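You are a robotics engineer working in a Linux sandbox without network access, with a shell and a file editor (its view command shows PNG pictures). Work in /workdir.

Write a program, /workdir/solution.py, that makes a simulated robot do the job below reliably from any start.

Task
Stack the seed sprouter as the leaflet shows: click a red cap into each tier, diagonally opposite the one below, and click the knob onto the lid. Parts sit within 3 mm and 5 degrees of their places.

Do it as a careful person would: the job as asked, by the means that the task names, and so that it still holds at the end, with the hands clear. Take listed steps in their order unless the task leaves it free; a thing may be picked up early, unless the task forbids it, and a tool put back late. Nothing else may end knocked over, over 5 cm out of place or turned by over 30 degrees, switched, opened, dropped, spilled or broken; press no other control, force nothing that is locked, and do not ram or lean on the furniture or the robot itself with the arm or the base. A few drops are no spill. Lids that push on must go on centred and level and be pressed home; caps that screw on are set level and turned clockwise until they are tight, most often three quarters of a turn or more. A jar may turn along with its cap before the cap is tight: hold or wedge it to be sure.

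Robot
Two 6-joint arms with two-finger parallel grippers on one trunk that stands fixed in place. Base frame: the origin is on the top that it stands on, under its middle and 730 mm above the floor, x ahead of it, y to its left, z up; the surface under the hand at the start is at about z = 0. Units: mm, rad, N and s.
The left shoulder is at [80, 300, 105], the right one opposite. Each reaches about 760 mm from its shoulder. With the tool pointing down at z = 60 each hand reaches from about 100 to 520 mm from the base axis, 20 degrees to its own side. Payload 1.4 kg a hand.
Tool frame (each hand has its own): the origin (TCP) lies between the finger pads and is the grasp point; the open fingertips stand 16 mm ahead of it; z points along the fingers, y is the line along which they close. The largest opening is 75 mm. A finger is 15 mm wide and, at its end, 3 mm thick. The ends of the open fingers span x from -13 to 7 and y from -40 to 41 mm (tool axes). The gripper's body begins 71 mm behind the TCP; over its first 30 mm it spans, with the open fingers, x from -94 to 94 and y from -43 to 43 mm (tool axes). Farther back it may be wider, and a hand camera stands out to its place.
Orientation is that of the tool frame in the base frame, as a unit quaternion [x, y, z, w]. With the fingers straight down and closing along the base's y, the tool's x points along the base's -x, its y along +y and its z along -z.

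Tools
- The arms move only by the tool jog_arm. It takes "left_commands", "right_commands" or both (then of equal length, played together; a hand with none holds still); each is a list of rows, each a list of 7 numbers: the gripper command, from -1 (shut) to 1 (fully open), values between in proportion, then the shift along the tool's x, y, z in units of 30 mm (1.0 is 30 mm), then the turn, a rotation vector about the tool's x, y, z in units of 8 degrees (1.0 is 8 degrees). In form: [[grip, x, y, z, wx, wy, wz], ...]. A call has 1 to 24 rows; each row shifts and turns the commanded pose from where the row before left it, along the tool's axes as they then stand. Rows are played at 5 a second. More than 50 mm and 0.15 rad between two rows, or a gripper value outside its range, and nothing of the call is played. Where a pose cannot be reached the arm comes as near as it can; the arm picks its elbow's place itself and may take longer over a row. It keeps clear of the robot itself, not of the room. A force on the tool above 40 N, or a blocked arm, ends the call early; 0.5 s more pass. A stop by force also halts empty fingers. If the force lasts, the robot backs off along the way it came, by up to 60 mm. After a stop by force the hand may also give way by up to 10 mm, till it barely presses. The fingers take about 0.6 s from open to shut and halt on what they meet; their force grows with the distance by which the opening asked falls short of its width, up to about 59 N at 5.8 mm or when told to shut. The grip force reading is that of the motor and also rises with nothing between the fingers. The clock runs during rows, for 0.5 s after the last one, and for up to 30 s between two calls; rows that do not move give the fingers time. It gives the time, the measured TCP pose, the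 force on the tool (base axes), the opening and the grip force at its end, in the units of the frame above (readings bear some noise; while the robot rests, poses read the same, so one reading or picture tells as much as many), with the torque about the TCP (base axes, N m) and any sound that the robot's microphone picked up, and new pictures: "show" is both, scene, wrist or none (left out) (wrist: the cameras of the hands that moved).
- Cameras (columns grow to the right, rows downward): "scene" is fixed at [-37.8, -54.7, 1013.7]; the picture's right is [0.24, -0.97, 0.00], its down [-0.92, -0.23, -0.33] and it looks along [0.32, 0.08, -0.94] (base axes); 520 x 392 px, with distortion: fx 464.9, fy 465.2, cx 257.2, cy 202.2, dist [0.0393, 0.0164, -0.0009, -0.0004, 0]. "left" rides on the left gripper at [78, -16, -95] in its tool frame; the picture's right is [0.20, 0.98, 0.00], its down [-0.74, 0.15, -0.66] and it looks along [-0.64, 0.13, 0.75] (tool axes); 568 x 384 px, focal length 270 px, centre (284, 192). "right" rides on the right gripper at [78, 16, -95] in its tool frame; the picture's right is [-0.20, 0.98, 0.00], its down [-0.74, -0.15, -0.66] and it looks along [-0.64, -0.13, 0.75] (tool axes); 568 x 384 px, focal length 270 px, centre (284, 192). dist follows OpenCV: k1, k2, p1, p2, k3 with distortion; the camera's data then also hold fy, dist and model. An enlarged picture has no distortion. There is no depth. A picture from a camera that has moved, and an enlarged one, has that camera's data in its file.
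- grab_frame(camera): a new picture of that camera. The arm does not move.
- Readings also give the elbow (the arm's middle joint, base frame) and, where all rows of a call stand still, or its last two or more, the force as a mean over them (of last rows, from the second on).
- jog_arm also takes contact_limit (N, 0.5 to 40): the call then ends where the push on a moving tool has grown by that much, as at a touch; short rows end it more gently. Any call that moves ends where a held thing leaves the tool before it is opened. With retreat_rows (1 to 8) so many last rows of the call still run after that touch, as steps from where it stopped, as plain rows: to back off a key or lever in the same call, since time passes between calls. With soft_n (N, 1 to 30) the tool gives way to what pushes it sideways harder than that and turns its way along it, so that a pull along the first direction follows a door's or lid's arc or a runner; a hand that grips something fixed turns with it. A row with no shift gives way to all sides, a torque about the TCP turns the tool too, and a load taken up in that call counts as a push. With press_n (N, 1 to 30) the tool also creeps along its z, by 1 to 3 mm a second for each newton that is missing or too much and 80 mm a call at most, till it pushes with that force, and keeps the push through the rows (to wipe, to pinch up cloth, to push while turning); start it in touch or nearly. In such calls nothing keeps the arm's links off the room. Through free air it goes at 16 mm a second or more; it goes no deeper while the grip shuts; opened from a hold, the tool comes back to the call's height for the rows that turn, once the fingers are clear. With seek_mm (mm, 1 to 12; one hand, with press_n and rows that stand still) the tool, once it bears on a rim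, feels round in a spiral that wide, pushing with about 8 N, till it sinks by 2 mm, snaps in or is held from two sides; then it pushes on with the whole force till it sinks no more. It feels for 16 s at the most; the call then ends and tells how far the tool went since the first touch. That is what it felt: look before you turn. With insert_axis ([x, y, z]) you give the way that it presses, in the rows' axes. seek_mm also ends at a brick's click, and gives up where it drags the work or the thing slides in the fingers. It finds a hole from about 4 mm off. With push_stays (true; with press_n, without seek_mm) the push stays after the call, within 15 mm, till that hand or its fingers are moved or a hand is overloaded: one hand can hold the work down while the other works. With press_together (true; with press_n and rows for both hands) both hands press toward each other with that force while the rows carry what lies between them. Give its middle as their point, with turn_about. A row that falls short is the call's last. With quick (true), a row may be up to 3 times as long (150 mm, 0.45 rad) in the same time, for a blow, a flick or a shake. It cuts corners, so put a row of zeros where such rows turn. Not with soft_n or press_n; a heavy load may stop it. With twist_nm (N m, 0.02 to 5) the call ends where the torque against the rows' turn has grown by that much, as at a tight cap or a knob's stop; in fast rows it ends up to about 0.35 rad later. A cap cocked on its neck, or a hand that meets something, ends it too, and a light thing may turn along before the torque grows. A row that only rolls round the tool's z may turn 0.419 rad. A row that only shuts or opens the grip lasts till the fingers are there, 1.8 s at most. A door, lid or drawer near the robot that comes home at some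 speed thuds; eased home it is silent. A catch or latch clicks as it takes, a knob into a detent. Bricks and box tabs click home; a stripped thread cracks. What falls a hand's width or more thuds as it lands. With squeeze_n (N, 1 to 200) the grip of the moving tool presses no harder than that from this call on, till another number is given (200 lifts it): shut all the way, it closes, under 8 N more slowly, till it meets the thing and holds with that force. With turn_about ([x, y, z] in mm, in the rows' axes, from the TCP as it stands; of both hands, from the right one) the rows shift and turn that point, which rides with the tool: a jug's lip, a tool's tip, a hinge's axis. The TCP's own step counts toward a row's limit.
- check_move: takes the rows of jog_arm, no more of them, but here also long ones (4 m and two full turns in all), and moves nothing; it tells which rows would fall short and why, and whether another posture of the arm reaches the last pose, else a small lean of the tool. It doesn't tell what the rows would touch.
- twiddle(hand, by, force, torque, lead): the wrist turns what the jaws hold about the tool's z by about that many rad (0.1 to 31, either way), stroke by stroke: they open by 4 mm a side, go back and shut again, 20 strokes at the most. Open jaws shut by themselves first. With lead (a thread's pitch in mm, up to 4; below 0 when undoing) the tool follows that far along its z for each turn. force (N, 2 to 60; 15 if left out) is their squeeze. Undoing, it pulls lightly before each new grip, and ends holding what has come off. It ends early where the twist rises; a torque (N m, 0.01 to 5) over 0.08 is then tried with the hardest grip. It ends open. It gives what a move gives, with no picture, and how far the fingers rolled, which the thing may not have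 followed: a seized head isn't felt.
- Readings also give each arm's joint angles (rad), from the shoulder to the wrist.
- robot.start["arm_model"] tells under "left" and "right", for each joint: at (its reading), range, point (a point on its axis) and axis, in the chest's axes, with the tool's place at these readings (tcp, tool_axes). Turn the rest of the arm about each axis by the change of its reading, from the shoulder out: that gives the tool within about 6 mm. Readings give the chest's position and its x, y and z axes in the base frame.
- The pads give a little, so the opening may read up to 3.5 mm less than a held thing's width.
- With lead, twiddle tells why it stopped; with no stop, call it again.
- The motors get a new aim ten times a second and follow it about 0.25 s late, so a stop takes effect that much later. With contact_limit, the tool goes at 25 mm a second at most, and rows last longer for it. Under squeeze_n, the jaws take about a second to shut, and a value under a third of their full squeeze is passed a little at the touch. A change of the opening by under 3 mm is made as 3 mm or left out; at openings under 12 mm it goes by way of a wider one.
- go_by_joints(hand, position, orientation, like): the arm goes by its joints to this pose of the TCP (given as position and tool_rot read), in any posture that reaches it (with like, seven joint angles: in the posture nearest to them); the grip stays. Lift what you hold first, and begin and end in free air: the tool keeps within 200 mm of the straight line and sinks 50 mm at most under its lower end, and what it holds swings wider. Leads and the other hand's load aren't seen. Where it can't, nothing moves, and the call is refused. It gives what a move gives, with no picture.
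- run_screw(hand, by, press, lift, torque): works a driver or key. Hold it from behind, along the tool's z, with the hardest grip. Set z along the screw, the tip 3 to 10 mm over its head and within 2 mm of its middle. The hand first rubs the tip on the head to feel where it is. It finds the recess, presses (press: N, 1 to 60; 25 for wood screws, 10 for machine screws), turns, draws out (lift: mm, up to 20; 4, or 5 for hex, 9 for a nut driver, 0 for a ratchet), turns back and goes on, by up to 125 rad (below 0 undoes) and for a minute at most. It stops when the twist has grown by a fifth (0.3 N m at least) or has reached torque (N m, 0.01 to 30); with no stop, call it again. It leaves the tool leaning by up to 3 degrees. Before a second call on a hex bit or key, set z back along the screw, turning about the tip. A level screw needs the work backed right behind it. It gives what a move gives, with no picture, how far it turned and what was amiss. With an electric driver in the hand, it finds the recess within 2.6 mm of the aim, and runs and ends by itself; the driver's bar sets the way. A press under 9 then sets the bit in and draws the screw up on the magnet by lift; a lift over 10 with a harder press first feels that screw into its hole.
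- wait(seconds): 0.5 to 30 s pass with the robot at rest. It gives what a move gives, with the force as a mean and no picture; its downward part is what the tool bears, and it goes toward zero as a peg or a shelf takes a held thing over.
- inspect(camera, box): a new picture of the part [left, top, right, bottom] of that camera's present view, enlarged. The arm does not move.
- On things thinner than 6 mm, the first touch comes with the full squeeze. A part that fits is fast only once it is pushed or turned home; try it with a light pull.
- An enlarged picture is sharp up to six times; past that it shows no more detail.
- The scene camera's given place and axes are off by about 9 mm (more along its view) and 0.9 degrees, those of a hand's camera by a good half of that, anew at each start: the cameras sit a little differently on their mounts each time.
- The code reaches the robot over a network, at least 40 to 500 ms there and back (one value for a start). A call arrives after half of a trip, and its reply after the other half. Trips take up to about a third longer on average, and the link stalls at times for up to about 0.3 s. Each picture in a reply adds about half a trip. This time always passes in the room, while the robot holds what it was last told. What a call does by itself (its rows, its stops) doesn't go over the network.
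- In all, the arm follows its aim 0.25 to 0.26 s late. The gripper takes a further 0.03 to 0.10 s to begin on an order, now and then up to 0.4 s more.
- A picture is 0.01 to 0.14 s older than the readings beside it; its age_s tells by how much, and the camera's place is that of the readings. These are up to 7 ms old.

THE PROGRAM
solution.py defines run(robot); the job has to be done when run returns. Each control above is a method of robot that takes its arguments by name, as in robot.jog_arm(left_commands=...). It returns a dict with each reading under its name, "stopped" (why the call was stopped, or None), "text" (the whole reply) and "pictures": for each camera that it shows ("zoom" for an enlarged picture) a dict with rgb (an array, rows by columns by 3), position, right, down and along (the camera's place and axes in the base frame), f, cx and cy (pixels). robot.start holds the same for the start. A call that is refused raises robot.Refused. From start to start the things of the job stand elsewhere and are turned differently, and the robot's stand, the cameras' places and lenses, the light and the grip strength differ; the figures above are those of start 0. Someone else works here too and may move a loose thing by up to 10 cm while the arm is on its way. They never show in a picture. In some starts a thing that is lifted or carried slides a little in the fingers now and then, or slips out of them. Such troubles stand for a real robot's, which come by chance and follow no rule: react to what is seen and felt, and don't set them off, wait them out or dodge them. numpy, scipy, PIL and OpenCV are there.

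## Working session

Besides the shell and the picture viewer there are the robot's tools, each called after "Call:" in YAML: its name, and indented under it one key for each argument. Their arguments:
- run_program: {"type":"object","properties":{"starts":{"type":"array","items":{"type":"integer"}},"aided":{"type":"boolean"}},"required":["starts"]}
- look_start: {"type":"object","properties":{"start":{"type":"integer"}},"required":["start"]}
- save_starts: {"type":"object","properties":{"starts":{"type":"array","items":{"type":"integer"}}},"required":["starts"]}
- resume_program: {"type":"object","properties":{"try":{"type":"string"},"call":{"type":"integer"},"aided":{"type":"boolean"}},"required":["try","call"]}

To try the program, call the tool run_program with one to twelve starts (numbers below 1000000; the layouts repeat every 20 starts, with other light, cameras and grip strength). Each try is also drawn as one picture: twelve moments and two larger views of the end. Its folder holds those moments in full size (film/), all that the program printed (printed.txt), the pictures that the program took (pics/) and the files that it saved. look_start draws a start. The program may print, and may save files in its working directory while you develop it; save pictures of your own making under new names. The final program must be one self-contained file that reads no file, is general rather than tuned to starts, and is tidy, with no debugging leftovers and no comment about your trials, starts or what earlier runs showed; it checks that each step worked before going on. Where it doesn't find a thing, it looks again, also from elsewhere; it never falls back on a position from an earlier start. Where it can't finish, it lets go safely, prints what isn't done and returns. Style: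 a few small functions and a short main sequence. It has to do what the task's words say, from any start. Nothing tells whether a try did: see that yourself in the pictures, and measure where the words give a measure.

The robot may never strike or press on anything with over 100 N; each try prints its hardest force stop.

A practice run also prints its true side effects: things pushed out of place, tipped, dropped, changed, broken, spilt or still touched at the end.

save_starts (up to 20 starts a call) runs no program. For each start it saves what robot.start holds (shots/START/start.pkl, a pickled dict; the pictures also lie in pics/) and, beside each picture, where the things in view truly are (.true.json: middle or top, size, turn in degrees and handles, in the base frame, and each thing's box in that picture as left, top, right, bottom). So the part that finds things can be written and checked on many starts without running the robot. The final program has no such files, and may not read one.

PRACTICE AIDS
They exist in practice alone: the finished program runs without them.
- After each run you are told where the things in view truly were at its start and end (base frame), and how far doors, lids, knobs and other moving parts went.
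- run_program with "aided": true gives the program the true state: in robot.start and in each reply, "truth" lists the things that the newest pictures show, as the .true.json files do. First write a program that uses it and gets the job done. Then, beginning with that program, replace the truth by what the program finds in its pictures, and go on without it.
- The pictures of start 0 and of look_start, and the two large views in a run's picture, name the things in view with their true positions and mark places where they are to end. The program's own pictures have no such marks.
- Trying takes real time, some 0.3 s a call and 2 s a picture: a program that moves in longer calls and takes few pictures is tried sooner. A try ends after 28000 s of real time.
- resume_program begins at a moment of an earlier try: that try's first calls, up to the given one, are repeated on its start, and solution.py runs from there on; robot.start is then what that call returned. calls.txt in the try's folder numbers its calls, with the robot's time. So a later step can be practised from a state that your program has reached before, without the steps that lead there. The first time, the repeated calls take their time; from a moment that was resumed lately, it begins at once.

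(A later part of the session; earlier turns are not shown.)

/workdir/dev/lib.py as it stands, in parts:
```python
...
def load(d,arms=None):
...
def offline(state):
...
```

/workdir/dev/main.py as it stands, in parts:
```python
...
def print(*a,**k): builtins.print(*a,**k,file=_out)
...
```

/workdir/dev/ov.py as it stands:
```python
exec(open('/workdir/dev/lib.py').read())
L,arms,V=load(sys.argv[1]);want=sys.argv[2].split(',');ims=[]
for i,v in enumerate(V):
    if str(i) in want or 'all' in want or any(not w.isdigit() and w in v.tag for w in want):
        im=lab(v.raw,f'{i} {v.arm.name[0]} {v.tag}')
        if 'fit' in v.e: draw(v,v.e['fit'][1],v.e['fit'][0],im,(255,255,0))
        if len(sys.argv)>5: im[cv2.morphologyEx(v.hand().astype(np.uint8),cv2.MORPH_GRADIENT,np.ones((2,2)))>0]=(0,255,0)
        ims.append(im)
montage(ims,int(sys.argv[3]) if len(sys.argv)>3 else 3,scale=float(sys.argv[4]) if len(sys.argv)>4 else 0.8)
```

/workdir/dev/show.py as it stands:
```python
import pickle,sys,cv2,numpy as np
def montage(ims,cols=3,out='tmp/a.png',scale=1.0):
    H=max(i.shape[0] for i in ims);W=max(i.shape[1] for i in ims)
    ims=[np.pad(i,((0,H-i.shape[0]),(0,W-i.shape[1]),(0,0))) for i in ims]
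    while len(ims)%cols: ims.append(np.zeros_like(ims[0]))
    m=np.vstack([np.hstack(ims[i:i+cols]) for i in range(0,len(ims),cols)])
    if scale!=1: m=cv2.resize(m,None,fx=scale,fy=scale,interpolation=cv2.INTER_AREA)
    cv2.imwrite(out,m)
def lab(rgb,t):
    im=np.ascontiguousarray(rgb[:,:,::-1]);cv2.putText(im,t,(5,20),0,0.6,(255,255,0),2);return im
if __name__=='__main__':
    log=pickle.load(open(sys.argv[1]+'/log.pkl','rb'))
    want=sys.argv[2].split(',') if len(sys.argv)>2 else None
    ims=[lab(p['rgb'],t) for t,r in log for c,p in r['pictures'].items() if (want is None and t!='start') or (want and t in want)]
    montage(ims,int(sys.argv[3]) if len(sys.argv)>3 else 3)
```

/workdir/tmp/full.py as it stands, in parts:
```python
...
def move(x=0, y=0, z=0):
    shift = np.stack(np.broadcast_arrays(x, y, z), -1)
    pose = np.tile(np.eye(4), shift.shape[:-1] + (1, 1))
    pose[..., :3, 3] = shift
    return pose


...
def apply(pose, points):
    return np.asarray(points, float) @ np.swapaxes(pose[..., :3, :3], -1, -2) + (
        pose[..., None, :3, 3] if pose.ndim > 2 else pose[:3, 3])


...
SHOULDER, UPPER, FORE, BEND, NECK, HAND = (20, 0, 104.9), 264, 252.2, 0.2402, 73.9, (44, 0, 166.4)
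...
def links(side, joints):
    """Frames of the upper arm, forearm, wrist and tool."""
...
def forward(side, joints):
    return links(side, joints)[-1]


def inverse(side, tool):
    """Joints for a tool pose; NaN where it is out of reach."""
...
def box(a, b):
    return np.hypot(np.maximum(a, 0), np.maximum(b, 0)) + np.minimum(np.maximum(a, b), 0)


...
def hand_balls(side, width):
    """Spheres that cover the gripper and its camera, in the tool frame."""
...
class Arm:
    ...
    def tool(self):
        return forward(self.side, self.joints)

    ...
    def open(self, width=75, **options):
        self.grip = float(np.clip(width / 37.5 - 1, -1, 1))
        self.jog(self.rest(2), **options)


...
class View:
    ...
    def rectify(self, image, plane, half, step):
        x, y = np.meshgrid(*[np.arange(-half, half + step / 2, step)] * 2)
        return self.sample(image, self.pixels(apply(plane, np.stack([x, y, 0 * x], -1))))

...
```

View /workdir/tmp/a.png

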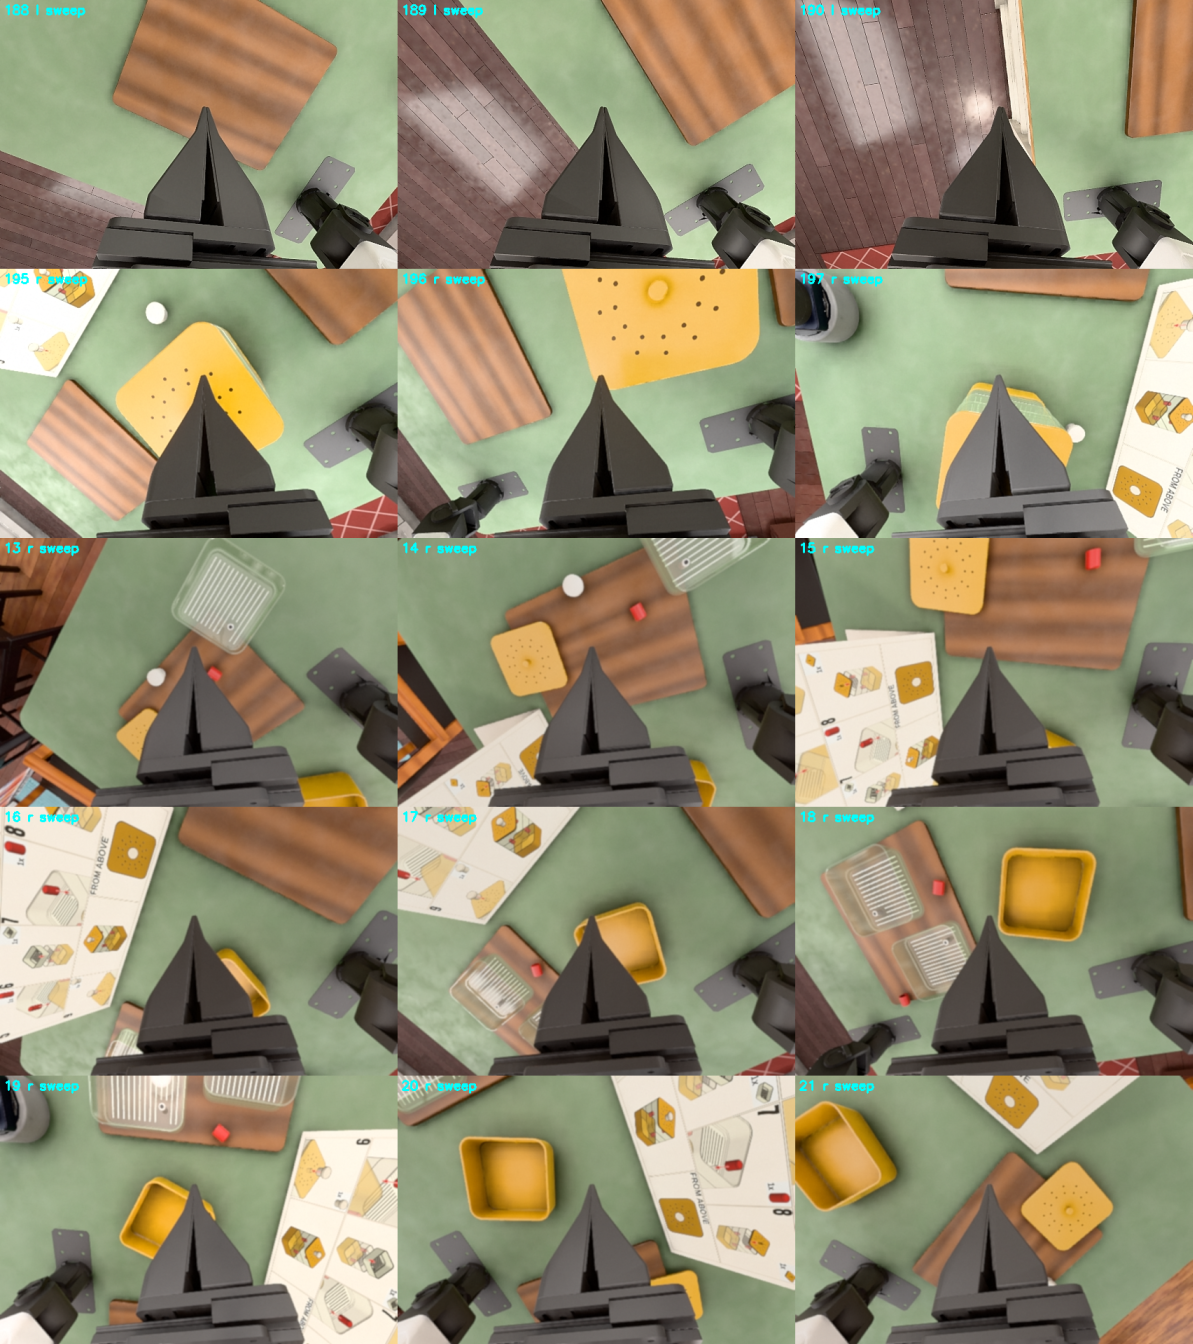

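```bash
cd /workdir && for s in 64 66 68; do echo "######## $s"; awk '/===== tier/{p=1} /===== (cap|lid)/{p=0} p' runs/026_start$s/out.txt | cut -c1-190; done; echo; cut -c1-190 runs/027_start64/out.txt | head -40
```

```text
######## 64
===== tier 1
PLAN tier right 0.98 last  w 27 from [  83.6 -540.4   29.4] to [ 270.  -151.    43.6] tilts -5 0
PLAN tier left 0.86 last  w 27 from [393.3 176.1  27.3] to [ 270.  -151.    43.6] tilts 19 20
PLAN tier right 1.00 last  w 27 from [208.9  93.8  31.1] to [ 270.  -151.    43.6] tilts -1 0
  [175 #63] confirm base share 1.01 [ 2.2 -1.3 -1.2  0.2  0.9  0.4] w 27.0
  [179 #64] confirm tier share 0.94 [0.  2.6 0.5 0.4 0.8 0.4] w 27.0
  [195 #65] check_hold tier share 0.95 [ 0.5  0.3  0.1 -0.  -0.1  0.4] w 2.7
  [208] lower tier rest -1.7 [0.2 0. ] ([279.0, -151.0, 65.0], 38.0, 0, [43.0, 88.0])
  [214 #66] confirm tier share 0.97 [-0.8 -0.3  2.   0.2  1.1  0.2] w 14.7
state s1.pkl at call 214
===== tier 3
PLAN tier right 0.96 last  w 27 from [  83.6 -540.4   29.4] to [ 270.7 -151.4   79. ] tilts 4 5
PLAN tier left 0.83 last  w 27 from [393.3 176.1  27.3] to [ 270.7 -151.4   79. ] tilts 25 25
  [315 #80] confirm tier share 0.95 [ 0.9 -2.4  0.1  0.8  0.3  0.1] w 28.6
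  [319 #81] confirm tier share 0.91 [ 1.1 -1.4 -0.9 -0.6  1.1  0.2] w 28.6
  [332 #82] check_hold tier share 0.87 [ 2.1  0.9 -4.7  0.1  1.   0.2] w 2.7
  [343] lower tier rest -0.8 [ 0.2 -0.8] ([278.0, -152.0, 65.0], 38.0, 0, [43.0, 88.0])
  [349 #83] confirm tier share 0.79 [-1.8  0.2  0.7 -1.  -0.8 -0. ] w 14.7
state s3.pkl at call 349
===== tier 5
PLAN tier left 0.72 last  w 27 from [393.3 176.1  27.3] to [ 270.2 -155.   116.2] tilts 35 35
  [443 #90] confirm tier share 0.95 [ 0.  -1.7  1.5 -0.1 -1.   0.3] w 27.0
  [447 #91] confirm tier share 0.92 [-2.   1.7 -0.1 -0.1  0.6  0.4] w 27.0
  [458 #92] check_hold tier share 0.75 [ 5.  -6.2 -2.9 -0.4 -0.5  0.4] w 2.5
  [465] lower tier rest 7.8 [ 0.1 -0.1] ([271.0, -148.0, 146.0], 37.0, 0, [124.0, 169.0])
  [474] rub False ([277.0, -153.0, 102.0], -142.0, 0, [80.0, 124.0]) ([277.0, -153.0, 102.0], -142.0, 0, [80.0, 124.0])
  [478 #93] check_hold tier share 0.79 [-0.8  0.4 -0.2  1.5  0.4 -0.8] w 2.5
  [490] lower tier rest 8.4 [-1.  -0.2] ([271.0, -148.0, 147.0], 38.0, 1, [124.0, 170.0])
  [499] rub False ([267.0, -145.0, 145.0], 39.0, 1, [122.0, 169.0]) ([277.0, -153.0, 102.0], -142.0, 0, [80.0, 124.0])
  [503 #94] check_hold tier share 0.81 [ 0.1  0.2 -0.3  0.7  0.  -0. ] w 2.5
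  [514] lower tier rest 8.3 [-0.5 -0.1] ([270.0, -148.0, 147.0], 38.0, 1, [124.0, 169.0])
  [523] rub False ([276.0, -153.0, 102.0], -143.0, 0, [80.0, 124.0]) ([276.0, -153.0, 102.0], -143.0, 0, [80.0, 124.0])
Trying again, as the tier does not go into its seat
  [542] lower tier rest -1.5 [ 1.9 -2.1] ([275.0, 118.0, 33.0], 38.0, 1, [10.0, 56.0])
  [552 #95] <genexpr> tier share 0.87 [-1.2  2.  -1.9 -0.5 -0.6 -1. ] w 0.0
  [552 #95] examine tier True [ 269.  -154.7  100.7] lean 0 yaw -143 ([276.0, -153.0, 102.0], -143.0, 0, [80.0, 124.0])
  [555 #96] <genexpr> tier share 1.00 [-6.6  8.2 -0.6  1.6  0.6 -0.1] w 0.0
  [555 #96] examine tier True [271.  115.7  30.2] lean 1 yaw 37 ([276.0, 118.0, 32.0], 38.0, 0, [10.0, 54.0])
PLAN tier right 0.90 last  w 27 from [271.  115.7  30.2] to [ 269.  -154.7  115.7] tilts 14 15
  [559 #97] confirm tier share 0.83 [ 0.2  0.8  0.6 -0.6 -0.6 -0. ] w 27.0
  [563 #98] confirm tier share 1.00 [-0.5  1.9  0.8 -0.2 -0.4 -0. ] w 27.0
  [579 #99] check_hold tier share 0.88 [ 1.1  0.2  1.3  0.1 -0.1  0.1] w 2.7
  [592] lower tier rest 1.0 [ 0.5 -0.7] ([276.0, -153.0, 102.0], -143.0, 0, [80.0, 124.0])
  [598 #100] confirm tier share 0.93 [-0.5  1.  -0.9  0.6  0.6  0.4] w 14.7
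state s5.pkl at call 598
######## 66
===== tier 1
PLAN tier right 1.00 last  w 27 from [ 269.  -397.    31.9] to [ 348.4 -152.2   43.7] tilts -0 0
PLAN tier left 0.66 last  w 27 from [436.3 220.   31.4] to [ 348.4 -152.2   43.7] tilts 25 25
PLAN tier right 0.90 last  w 27 from [260.4 157.4  31.3] to [ 348.4 -152.2   43.7] tilts 14 15
  [174 #63] confirm base share 1.00 [-1.  -0.5 -0.4  0.1  0.1  0.1] w 26.9
  [177 #64] confirm tier share 0.95 [ 1.   0.9  0.1  0.1 -0.2 -0.1] w 26.9
  [187 #65] check_hold tier share 0.87 [ 0.5  2.2 -0.   0.1 -0.1  1.5] w 2.7
  [202] lower tier rest -0.5 [0.8 0.3] ([344.0, -161.0, 65.0], 19.0, 0, [43.0, 88.0])
  [208 #66] confirm tier share 0.94 [-1.4  0.   0.1  0.2  0.2  0.3] w 14.4
state s1.pkl at call 208
===== tier 3
PLAN tier left 0.89 lean 0  w 27 from [436.3 220.   31.4] to [230. -25.   0.] tilts 0 0
PLAN tier right 0.90 last  w 27 from [260.4 157.4  31.3] to [ 347.1 -151.6   80.3] tilts 15 15
  [329 #76] confirm tier share 0.98 [-1.7 -2.7 -0.1  0.3 -0.1  0.9] w 28.9
  [333 #77] confirm tier share 0.97 [ 0.6  3.2  5.7 -0.   1.3  0.5] w 28.9
  [349 #78] check_hold tier share 0.54 [-4.4  3.6  3.   1.7 -2.  -0.6] w 2.7
  [359] lower tier rest 3.3 [ 0.3 -2. ] ([342.0, -165.0, 66.0], 19.0, 1, [43.0, 89.0])
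  [365 #79] confirm tier share 0.91 [ 3.4 -6.8  0.3  3.1 -0.2  1.9] w 14.8
Trying again, as the tier does not sit right
PLAN tier left 0.67 lean 0  w 27 from [436.3 220.   31.4] to [440. 440.   0.] tilts 0 0
PLAN tier right 0.93 last  w 27 from [ 349.  -162.   106.1] to [ 345.5 -154.3   80.2] tilts 10 10
  [370 #80] confirm tier share 0.79 [-0.1 -0.6 -0.3  0.2  0.1 -0.1] w 26.5
  [381 #81] check_hold tier share 0.82 [ 3.9  0.2 -1.5  0.5 -0.3  1.3] w 2.7
  [390] lower tier rest 6.6 [ 0.5 -0.4] ([341.0, -164.0, 65.0], 20.0, 0, [43.0, 87.0])
  [399] rub False ([341.0, -164.0, 65.0], 20.0, 0, [43.0, 87.0]) ([341.0, -164.0, 65.0], 20.0, 0, [43.0, 87.0])
  [403 #82] check_hold tier share 0.80 [ 3.3  1.3  0.2 -0.  -0.4  0.1] w 2.7
  [415] lower tier rest 6.6 [ 0.2 -0. ] ([341.0, -164.0, 65.0], 20.0, 0, [43.0, 87.0])
  [424] rub False ([342.0, -165.0, 65.0], 19.0, 0, [43.0, 87.0]) ([342.0, -165.0, 65.0], 19.0, 0, [43.0, 87.0])
  [428 #83] check_hold tier share 0.78 [ 0.2  0.2 -0.2 -0.1 -0.5  0. ] w 2.7
  [440] lower tier rest 6.1 [-0.5 -0. ] ([342.0, -165.0, 65.0], 19.0, 0, [43.0, 87.0])
  [449] rub False ([342.0, -164.0, 65.0], 19.0, 0, [43.0, 87.0]) ([342.0, -164.0, 65.0], 19.0, 0, [43.0, 87.0])
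Trying again, as the tier does not go into its seat
  [469] lower tier rest 0.4 [1.2 0.9] ([221.0, -34.0, 22.0], -160.0, 0, [0.0, 44.0])
  [476 #84] <genexpr> tier share 0.98 [ 1.1 -2.8 -0.3  0.3  0.  -0.1] w 0.0
  [476 #84] examine tier True [ 346.6 -157.1   64.9] lean 0 yaw 21 ([342.0, -164.0, 65.0], 19.0, 0, [43.0, 87.0])
  [478 #85] <genexpr> tier share 0.99 [-12.1  -3.3   0.9  -0.5  -0.3   0.4] w 0.0
  [478 #85] examine tier True [219.4 -27.4  23.6] lean 1 yaw -159 ([221.0, -34.0, 22.0], -160.0, 0, [0.0, 44.0])
PLAN tier left 0.80 lean 0  w 27 from [436.3 220.   31.4] to [440. 440.   0.] tilts 0 0
PLAN tier right 0.93 last  w 27 from [219.4 -27.4  23.6] to [ 346.6 -157.1   79.9] tilts 10 10
  [481 #86] confirm tier share 0.98 [-1.1  0.9  0.2  0.4 -0.1 -0. ] w 26.9
  [484 #87] confirm tier share 0.87 [ 1.4 -0.4 -0.3  0.2 -0.  -0.2] w 26.9
  [496 #88] check_hold tier share 0.93 [-1.  -2.  -0.3  0.6 -0.   1.5] w 2.7
  [506] lower tier rest -0.6 [0.6 0.3] ([342.0, -164.0, 65.0], 19.0, 0, [43.0, 87.0])
  [512 #89] confirm tier share 0.76 [-0.5  0.7  0.3 -0.2  0.2  0.2] w 14.4
state s3.pkl at call 512
===== tier 5
PLAN tier left 0.57 last  w 27 from [436.3 220.   31.4] to [ 345.6 -156.8  117.1] tilts 35 35
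  [634 #100] confirm tier share 0.91 [-2.7 -3.2  0.   0.2 -0.2  0. ] w 26.9
  [638 #101] confirm tier share 0.97 [ 1.9  2.6  0.9 -0.4 -0.1  0.6] w 26.9
  [651 #102] check_hold tier share 0.93 [-0.3  0.3 -1.4  0.   0.4 -0. ] w 2.7
  [665] lower tier rest 1.3 [ 0.  -1.1] ([342.0, -166.0, 102.0], -160.0, 0, [80.0, 124.0])
  [671 #103] confirm tier share 0.83 [-0.5  1.4 -1.3  0.4  0.3  0.2] w 14.4
state s5.pkl at call 671
######## 68
===== tier 1
PLAN tier right 1.00 last  w 27 from [ 279.  -253.6   31.7] to [318.8 -31.4  45.1] tilts -0 0
PLAN tier left 0.90 last  w 27 from [475.2 350.4  31.8] to [318.8 -31.4  45.1] tilts 15 15
PLAN tier left 0.90 last  w 27 from [268.7 253.1  31.6] to [318.8 -31.4  45.1] tilts 15 15
  [176 #63] confirm base share 1.13 [-3.6 -0.9 -0.6  0.5 -0.   0.4] w 27.0
  [180 #64] confirm tier share 0.92 [ 0.7 -0.6 -0.2  0.1 -0.3 -0.5] w 27.0
  [194 #65] check_hold tier share 0.81 [ 0.1  0.5 -0.4  0.1  0.1  0. ] w 2.8
  [209] lower tier rest -0.8 [ 0.9 -0.2] ([299.0, -31.0, 66.0], 50.0, 1, [43.0, 88.0])
  [215 #66] confirm tier share 0.91 [-0.7 -0.8 -0.   0.4 -0.1 -0. ] w 14.8
state s1.pkl at call 215
===== tier 3
PLAN tier left 0.97 lean 0  w 27 from [475.2 350.4  31.8] to [425. 305.  10.] tilts 0 0
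PLAN tier left 0.86 last  w 27 from [268.7 253.1  31.6] to [316.6 -38.8  79.3] tilts 20 20
  [389 #81] confirm tier share 0.95 [-1.6  0.4  0.5  0.1 -0.5  0.4] w 25.8
  [393 #82] confirm tier share 0.89 [ 2.4  1.9 -0.2  0.9  0.7  0.5] w 25.8
  [406 #83] check_hold tier share 0.69 [-0.1 -0.1 -0.3 -0.3 -0.3 -0.2] w 2.8
  [421] lower tier rest -0.4 [-0.5 -0.4] ([298.0, -29.0, 65.0], 51.0, 0, [43.0, 87.0])
  [427 #84] confirm tier share 0.82 [ 0.2  1.2  0.7 -0.3  0.9  0.6] w 14.8
state s3.pkl at call 427
===== tier 5
PLAN tier left 0.83 last  w 27 from [475.2 350.4  31.8] to [315.2 -31.6 118.7] tilts 25 25
  [533 #95] confirm tier share 0.83 [-0.7 -6.3 -2.3 -0.4  0.5  0.3] w 27.0
  [537 #96] confirm tier share 0.61 [-4.1 -4.   0.1 -0.5 -0.4  0.5] w 27.0
  [551 #97] check_hold tier share 0.76 [-0.6  1.3 -0.4  0.  -0.2 -0.2] w 2.8
  [564] lower tier rest 4.8 [ 3.  -1.4] ([306.0, -37.0, 145.0], 51.0, 1, [121.0, 169.0])
  [573] rub False ([307.0, -36.0, 145.0], 50.0, 2, [121.0, 169.0]) ([299.0, -30.0, 102.0], -129.0, 0, [80.0, 124.0])
  [577 #98] check_hold tier share 0.73 [-0.  -0.1  0.1 -0.3  0.1 -0. ] w 2.8
  [590] lower tier rest 4.9 [ 2.4 -3.2] ([307.0, -38.0, 145.0], 51.0, 2, [121.0, 169.0])
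  [599] rub False ([307.0, -37.0, 145.0], 51.0, 2, [120.0, 169.0]) ([299.0, -30.0, 102.0], -129.0, 0, [80.0, 124.0])
  [603 #99] check_hold tier share 0.73 [ 0.1 -0.1 -0.1 -0.2  0.1 -0.1] w 2.8
  [613] lower tier rest 5.0 [ 2.  -2.5] ([305.0, -37.0, 145.0], 51.0, 1, [122.0, 169.0])
  [622] rub False ([306.0, -37.0, 145.0], 51.0, 1, [121.0, 168.0]) ([299.0, -30.0, 102.0], -129.0, 0, [80.0, 124.0])
Trying again, as the tier does not go into its seat
  [636] lower tier rest -0.9 [ 1.1 -0.2] ([413.0, 86.0, 22.0], 51.0, 0, [0.0, 44.0])
  [646 #100] <genexpr> tier share 0.89 [ 1.5  7.5  1.4 -0.5  0.5 -0.4] w 0.0
  [646 #100] examine tier True [316.  -30.4 102.8] lean 0 yaw -131 ([299.0, -30.0, 102.0], -129.0, 0, [80.0, 124.0])
  [649 #101] <genexpr> tier share 0.99 [ 5.  -3.4  1.6  0.7 -0.4  0.4] w 0.0
  [649 #101] examine tier True [431.3  76.1  22.6] lean 1 yaw 50 ([413.0, 86.0, 22.0], 51.0, 0, [0.0, 44.0])
PLAN tier left 0.83 last  w 27 from [431.3  76.1  22.6] to [316.  -30.4 117.8] tilts 25 25
  [652 #102] confirm tier share 0.84 [-0.7 -8.  -1.4 -0.2  0.4 -0. ] w 27.0
  [655 #103] confirm tier share 0.66 [ 2.1  0.3 -0.7 -0.4  0.4  0.1] w 27.0
  [671 #104] check_hold tier share 0.79 [ 0.7  0.1 -1.1 -0.2 -0.4  0.2] w 2.8
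  [683] lower tier rest 1.1 [ 0.1 -0.2] ([299.0, -30.0, 102.0], -129.0, 0, [80.0, 124.0])
  [689 #105] confirm tier share 0.60 [ 0.6  1.3 -1.4  1.4 -0.1 -0.4] w 14.8
state s5.pkl at call 689
cut: runs/027_start64/out.txt: No such file or directory
```

```bash
cd /workdir && python3 dev/ov.py runs/026_start68 96,97 2 1.05 && cp tmp/a.png tmp/b1.png; python3 dev/ov.py runs/026_start64 91,92 2 1.05 && cp tmp/a.png tmp/b2.png;python3 dev/ov.py runs/026_start66 77,78,79,81 2 1.05 && cp tmp/a.png tmp/b3.png; python3 -c "
import cv2,numpy as np
cv2.imwrite('tmp/a.png',np.vstack([cv2.imread('tmp/b%d.png'%i) for i in (1,2,3)]))"
```

```text
(no output)
```

View /workdir/tmp/a.png

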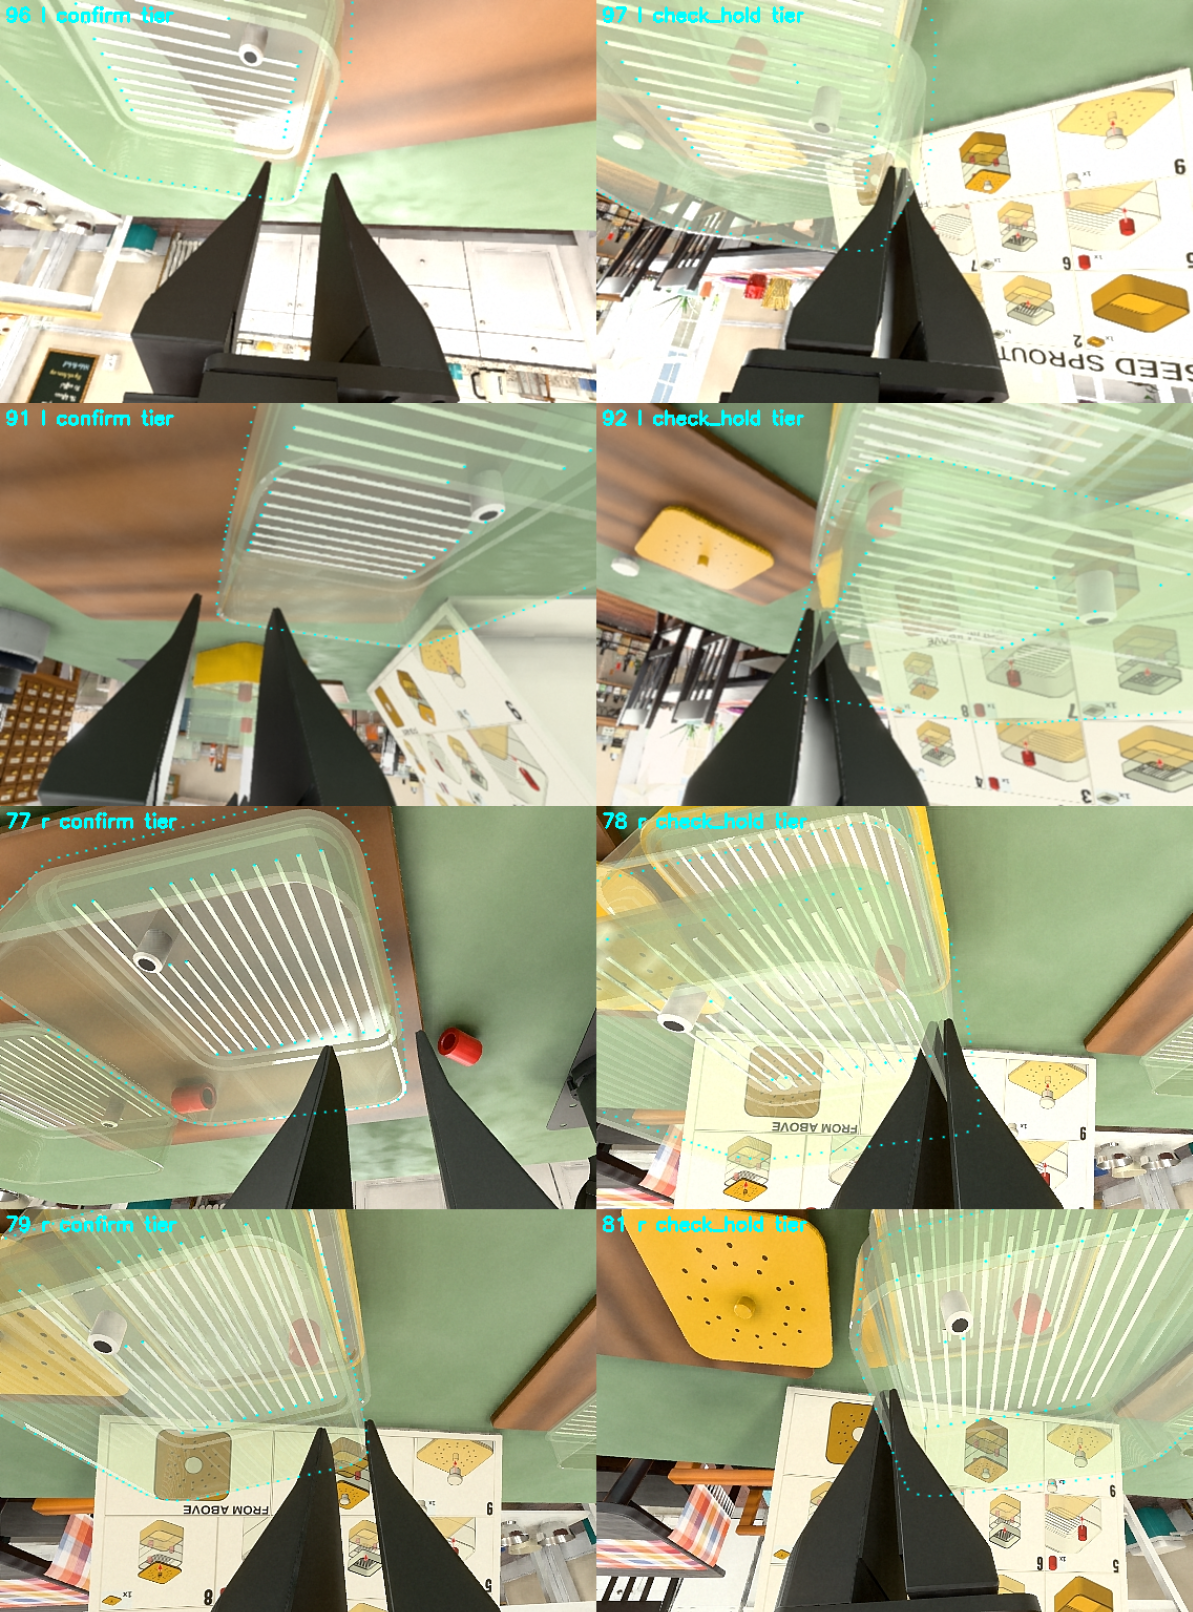

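```bash
cd /workdir && tail -5 runs/026_start60/calls.txt | cut -c1-400; grep -n -B3 -A3 "cannot move" runs/026_start65/out.txt | cut -c1-330 | head -40; grep -n -B3 -A3 "cannot move" runs/026_start63/out.txt | cut -c1-330| head -20; cat > tmp/q.py <<'E'
exec(open('/workdir/dev/lib.py').read())
for r in ('026_start60','026_start65'):
    w,arms=offline('runs/%s/end.pkl'%r)
    for a in arms: print(r,a.name,a.read,a.aim,a.offset,a.sag,a.tool[:3,3])
E
python3 tmp/q.py
```

```text
134 336.2 s inspect
135 341.8 s jog_arm
136 343.2 s jog_arm
137 344.0 s go_by_joints
138 344.1 s grab_frame
62-PLAN cap right 0.28 lean 19  w 42 from [ 147.  -350.5   10. ] to [ 245.  -475.     2.9] tilts -26 45
63-PLAN cap left 0.63 lean 5  w 42 from [217.3 362.5  20.8] to [245.  125.    0.8] tilts 45 -39
64-  [375 #84] confirm cap share 0.93 [ 1.2 -0.  -0.2  0.  -1.1 -0. ] w 41.8
65:Trying again, as the left arm cannot move so: it found no way there; nothing moved
66-PLAN cap right 0.28 lean 19  w 42 from [ 147.  -350.5   10. ] to [ 245.  -475.     2.9] tilts -26 45
67-PLAN cap left 0.63 lean 5  w 42 from [218.5 362.4  20.9] to [245.  125.    0.8] tilts 44 -39
68-  [382 #85] confirm cap share 0.93 [0.2 0.2 0.  0.1 0.1 0.1] w 41.8
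69:Trying again, as the left arm cannot move so: it found no way there; nothing moved
70-PLAN cap right 0.28 lean 19  w 42 from [ 147.  -350.5   10. ] to [ 245.  -475.     2.9] tilts -26 45
71-PLAN cap left 0.63 lean 5  w 42 from [218.7 362.7  20.9] to [245.  125.    0.8] tilts 44 -39
72-  [389 #86] confirm cap share 0.93 [ 0.1 -0.2 -0.1 -0.  -0.1  0.1] w 41.8
73:Trying again, as the left arm cannot move so: it found no way there; nothing moved
74-PLAN cap right 0.28 lean 19  w 42 from [ 147.  -350.5   10. ] to [ 245.  -475.     2.9] tilts -26 45
75-PLAN cap left 0.63 lean 5  w 42 from [218.8 362.4  20.9] to [245.  125.    0.8] tilts 43 -39
76-  [395 #87] confirm cap share 0.93 [-0.3 -0.2 -0.1 -0.2  0.   0.1] w 41.8
77:Trying again, as the left arm cannot move so: it found no way there; nothing moved
78-PLAN cap right 0.28 lean 19  w 42 from [ 147.  -350.5   10. ] to [ 245.  -475.     2.9] tilts -26 45
79-PLAN cap left 0.63 lean 5  w 42 from [218.4 362.1  20.7] to [245.  125.    0.8] tilts 43 -39
80-  [401 #88] confirm cap share 0.93 [ 0.3  0.4 -0.1  0.  -0.1 -0. ] w 41.8
81:Trying again, as the left arm cannot move so: it found no way there; nothing moved
82-PLAN cap right 0.28 lean 19  w 42 from [ 147.  -350.5   10. ] to [ 245.  -475.     2.9] tilts -26 45
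83-PLAN cap left 0.63 lean 5  w 42 from [218.7 362.6  20.7] to [245.  125.    0.8] tilts 43 -39
84-  [408 #89] confirm cap share 0.93 [-0.1 -0.8  0.2  0.1  0.2  0. ] w 41.8
85:Trying again, as the left arm cannot move so: it found no way there; nothing moved
86-PLAN cap right 0.28 lean 19  w 42 from [ 147.  -350.5   10. ] to [ 245.  -475.     2.9] tilts -26 45
87-PLAN cap left 0.63 lean 5  w 42 from [218.6 361.8  20.8] to [245.  125.    0.8] tilts 44 -39
88-  [415 #90] confirm cap share 0.92 [-0.3  0.9  0.1 -0.2 -0.1  0.1] w 41.8
89:Trying again, as the left arm cannot move so: it found no way there; nothing moved
90-PLAN cap right 0.28 lean 19  w 42 from [ 147.  -350.5   10. ] to [ 245.  -475.     2.9] tilts -26 45
91-PLAN cap left 0.63 lean 5  w 42 from [218.3 362.7  20.9] to [245.  125.    0.8] tilts 43 -39
92-  [421 #91] confirm cap share 0.93 [ 0.2  0.4 -0.1 -0.2 -0.1  0.1] w 41.8
93:Trying again, as the left arm cannot move so: it found no way there; nothing moved
94-PLAN cap right 0.28 lean 19  w 42 from [ 147.  -350.5   10. ] to [ 245.  -475.     2.9] tilts -26 45
95-PLAN cap left 0.63 lean 5  w 42 from [218.4 363.1  20.8] to [245.  125.    0.8] tilts 43 -39
96-  [428 #92] confirm cap share 0.93 [ 0.2 -0.9  0.2  0.3  0.   0.1] w 41.8
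97:Trying again, as the left arm cannot move so: it found no way there; nothing moved
98-PLAN cap right 0.28 lean 19  w 42 from [ 147.  -350.5   10. ] to [ 245.  -475.     2.9] tilts -26 45
99-PLAN cap left 0.63 lean 5  w 42 from [218.6 362.2  21. ] to [245.  125.    0.8] tilts 43 -39
100-  [435 #93] confirm cap share 0.93 [-0.2  0.2 -0.1 -0.  -0.   0.1] w 41.8
101:Trying again, as the left arm cannot move so: it found no way there; nothing moved
53-PLAN cap left 0.55 lean 12  w 42 from [154.7 192.6  10.6] to [230.   65.   11.9] tilts 32 -40
54-PLAN cap right 0.59 lean 90 rough w 50.4 from [365.8 -28.3  10.1] to [365. -55.   9.] tilts 0 -0
55-  [328 #78] confirm cap share 0.97 [ 3.6  2.   2.4 -2.   3.6 -0.4] w 42.1
56:Trying again, as the left arm cannot move so: it found no way there; nothing moved
57-PLAN cap left 0.54 lean 12  w 42 from [158.5 194.2  12.3] to [230.   65.   11.9] tilts 32 -44
58-PLAN cap right 0.59 lean 90 rough w 50.4 from [365.8 -28.3  10.1] to [365. -55.   9.] tilts 0 -0
59-  [336 #79] confirm cap share 0.97 [ 0.9  1.6 -0.4 -0.2  1.4  0.2] w 42.1
026_start60 left [-1.01 -0.31  1.6   1.24  1.59 -0.05] [-1.01 -0.31  1.6   1.26  1.59 -0.05] [ 0.01  0.01  0.    0.04 -0.02  0.05] [0. 0. 0. 0. 0. 0.] [197.57 510.39 252.02]
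026_start60 right [1.45 0.76 0.81 1.37 1.99 1.81] [1.44 0.75 0.81 1.36 1.99 1.81] [-0.04 -0.    0.01  0.09 -0.02 -0.05] [0. 0. 0. 0. 0. 0.] [163.16 171.34 117.25]
026_start65 left [-0.96 -0.56  2.59  1.01  0.79 -1.35] [-0.96 -0.56  2.59  1.01  0.79 -1.35] [ 0.02 -0.   -0.    0.    0.03 -0.04] [ 0. -0. -0. -0. -0.  0.] [209.26 367.39  50.51]
026_start65 right [-0.97 -0.31  1.57  1.28  1.58  0.07] [-0.97 -0.31  1.57  1.28  1.58  0.07] [-0.01 -0.    0.01  0.02 -0.01 -0.06] [ 0.   -0.01 -0.01  0.   -0.    0.  ] [ 198.21 -506.79  262.41]
```

```bash
cd /workdir && cat > tmp/q.py <<'E'
exec(open('/workdir/dev/lib.py').read())
def parts(a,j,width):
    balls=hand_balls(a.side,width);upper,fore,wrist,tool=links(a.side,j)
    P=np.concatenate([apply(tool,balls[:,:3]),apply(wrist,[[0,0,0],[45,0,NECK],[-45,0,NECK]]),apply(fore,[[0,0,130],[0,0,190]])]);R=np.r_[balls[:,3],[42]*5]
    x,y,z=P.T;col=box(np.hypot(x-60,np.abs(y)-300)-42,z-130)-R;pole=np.hypot(x,y)-38-R
    x,y,z=apply(inv(upper),P[:-5]).T;own=box(np.hypot(x,y),np.abs(z-UPPER/2)-UPPER/2)-50-R[:-5]
    return 'col %.0f (%s) own %.0f (%s) pole %.0f'%(col.min(),np.r_[balls,[[0]*4]*5][col.argmin()],own.min(),balls[own.argmin()],pole.min())
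import re
for r in sorted(glob.glob('runs/026_*')):
    L,arms,V=load(r);out=open(r+'/out.txt').read().split('\n')
    for i,v in enumerate(V):
        if v.tag.startswith('confirm') and (v.tag.endswith('cap') or v.tag.endswith('knob')):
            a=v.arm;j=v.read+a.offset;j2=inverse(a.side,move(z=-35)@forward(a.side,j))
            k=[n for n,l in enumerate(out) if '#%d] confirm'%i in l]
            bad=k and 'cannot move' in out[k[0]+1]
            s=parts(a,j2,42)
            if bad or int(s.split()[1])<70: print(r,i,'BAD' if bad else '   ',j2,s)
E
python3 tmp/q.py | cut -c1-200
```

```text
runs/026_start61 68     [-0.17 -0.06  2.29  1.02  1.56  0.08] col 39 ([  87.  -18. -106.   17.]) own 12 ([  87.  -18. -106.   17.]) pole 270
runs/026_start63 78 BAD [ 1.25 -0.39  2.56  1.1   2.11  1.8 ] col 44 ([0. 0. 0. 0.]) own 22 ([-18.  24. -76.  27.]) pole 62
runs/026_start63 79     [ 1.24 -0.38  2.57  1.1   2.12  1.83] col 43 ([0. 0. 0. 0.]) own 22 ([-18.  24. -76.  27.]) pole 63
runs/026_start64 101     [ 0.07 -0.1   2.51  1.1   1.22  0.73] col 43 ([ -5.  34. -56.  13.]) own 21 ([-18.  24. -76.  27.]) pole 172
runs/026_start65 68     [-0.87 -0.29  2.47  0.96  1.56  0.37] col 33 ([  87.  -18. -106.   17.]) own 16 ([  87.  -18. -106.   17.]) pole 285
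runs/026_start65 84 BAD [-0.98 -0.55  2.66  0.93  0.81 -1.42] col 23 ([0. 0. 0. 0.]) own 25 ([-18. -24. -76.  27.]) pole 232
runs/026_start65 85 BAD [-0.95 -0.55  2.67  0.89  0.82 -1.39] col 20 ([0. 0. 0. 0.]) own 27 ([-18. -24. -76.  27.]) pole 232
runs/026_start65 86 BAD [-0.95 -0.55  2.68  0.89  0.82 -1.39] col 19 ([0. 0. 0. 0.]) own 27 ([-18. -24. -76.  27.]) pole 231
runs/026_start65 87 BAD [-0.95 -0.55  2.68  0.89  0.82 -1.38] col 19 ([0. 0. 0. 0.]) own 27 ([-18. -24. -76.  27.]) pole 231
runs/026_start65 88 BAD [-0.95 -0.55  2.68  0.89  0.82 -1.38] col 20 ([0. 0. 0. 0.]) own 27 ([-18. -24. -76.  27.]) pole 231
runs/026_start65 89 BAD [-0.94 -0.55  2.68  0.88  0.82 -1.37] col 19 ([0. 0. 0. 0.]) own 28 ([-18. -24. -76.  27.]) pole 231
runs/026_start65 90 BAD [-0.95 -0.55  2.68  0.9   0.82 -1.38] col 19 ([0. 0. 0. 0.]) own 26 ([-18. -24. -76.  27.]) pole 231
runs/026_start65 91 BAD [-0.95 -0.54  2.67  0.9   0.82 -1.38] col 20 ([0. 0. 0. 0.]) own 27 ([-18. -24. -76.  27.]) pole 232
runs/026_start65 92 BAD [-0.94 -0.55  2.67  0.89  0.82 -1.38] col 20 ([0. 0. 0. 0.]) own 28 ([-18. -24. -76.  27.]) pole 232
runs/026_start65 93 BAD [-0.94 -0.53  2.67  0.9   0.82 -1.38] col 22 ([0. 0. 0. 0.]) own 27 ([-18. -24. -76.  27.]) pole 235
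runs/026_start65 94 BAD [-0.95 -0.53  2.67  0.9   0.82 -1.38] col 22 ([0. 0. 0. 0.]) own 28 ([-18. -24. -76.  27.]) pole 235
runs/026_start65 95 BAD [-0.95 -0.53  2.67  0.89  0.82 -1.39] col 21 ([0. 0. 0. 0.]) own 28 ([-18. -24. -76.  27.]) pole 234
runs/026_start66 104     [ 0.32 -0.4   2.55  0.97  1.58  0.66] col 49 ([0. 0. 0. 0.]) own 26 ([-18.  24. -76.  27.]) pole 157
runs/026_start67 66     [-0.71 -0.53  2.76  0.21  2.08  0.54] col 47 ([0. 0. 0. 0.]) own 74 ([ -44.    0. -165.   36.]) pole 230
runs/026_start67 76     [ 1.5  -0.67  2.66  0.99  2.13  1.27] col 22 ([0. 0. 0. 0.]) own 8 ([-18.  24. -76.  27.]) pole 77
runs/026_start68 70     [-0.27 -0.08  2.27  0.91  1.57 -0.28] col 49 ([  87.  -18. -106.   17.]) own 24 ([  87.  -18. -106.   17.]) pole 296
runs/026_start68 106     [-0.55  0.2   2.16  1.16  1.56 -0.  ] col 62 ([  87.   18. -106.   17.]) own 19 ([  87.   18. -106.   17.]) pole 329
runs/026_start69 70     [ 0.43 -0.12  2.32  0.98  1.57  0.12] col 37 ([  87.  -18. -106.   17.]) own 13 ([  87.  -18. -106.   17.]) pole 210
runs/026_start70 68     [ 1.17 -0.72  2.73  0.66  2.12  0.79] col 16 ([0. 0. 0. 0.]) own 37 ([  30.   -8. -118.   14.]) pole 113
```

```bash
cd /workdir && cat tmp/r.py; ls runs/*/log.pkl | wc -l; du -sh runs; df -h . | tail -1; cat > tmp/q.py <<'E'
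exec(open('/workdir/dev/lib.py').read())
ims=[]
for r,idx in (('026_start66',(77,64,87,101)),('026_start64',(91,64,81,98)),('026_start68',(64,82))):
    L,arms,V=load('runs/'+r)
    for i in idx:
        v=V[i];T=v.e['fit'][1]
        row=[]
        for z in (16,18,20,22):
            im=v.rectify(v.raw.astype(np.float32),T@move(28,28,z),12,0.2);im=np.nan_to_num(im).astype(np.uint8)[:,:,::-1].copy()
            cv2.circle(im,(60,60),15,(255,0,255),1);cv2.circle(im,(60,60),25,(255,255,0),1);row.append(im)
        ims.append(np.hstack(row))
cv2.imwrite('tmp/a.png',np.hstack([np.vstack(ims[:5]),np.vstack(ims[5:])]))
E
python3 tmp/q.py
```

```text
exec(open('/workdir/dev/lib.py').read())
import time
for d in ('024_start42','023_start42'):
  L,arms,V=load('runs/'+d);rng=np.random.default_rng(0)
  for i,v in enumerate(V):
    if 'fit' in v.e and v.e['fit'][0]=='tier' and 'hold' not in v.tag:
        P=v.e['fit'][1];o=[];t=time.time()
        for k in range(8):
            G=P@move(*rng.uniform(-8,8,2),rng.uniform(-3,3))@turn('z',rng.normal(0,.02))
            Q,s=fit(v,Part('tier',P),G,8);e=untwist(inv(P)@Q);o.append('%.2f:%.1f,%.1f,%.0f'%(s,e[0],e[1],np.degrees(e[5])))
        print(i,v.tag,*sorted(set(x.replace("-0.0","0.0").replace("-0","0") for x in o)),'%.2fs'%((time.time()-t)/4))
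42
2.7G	runs
/dev/vda        252G  4.2G   77G   6% /
```

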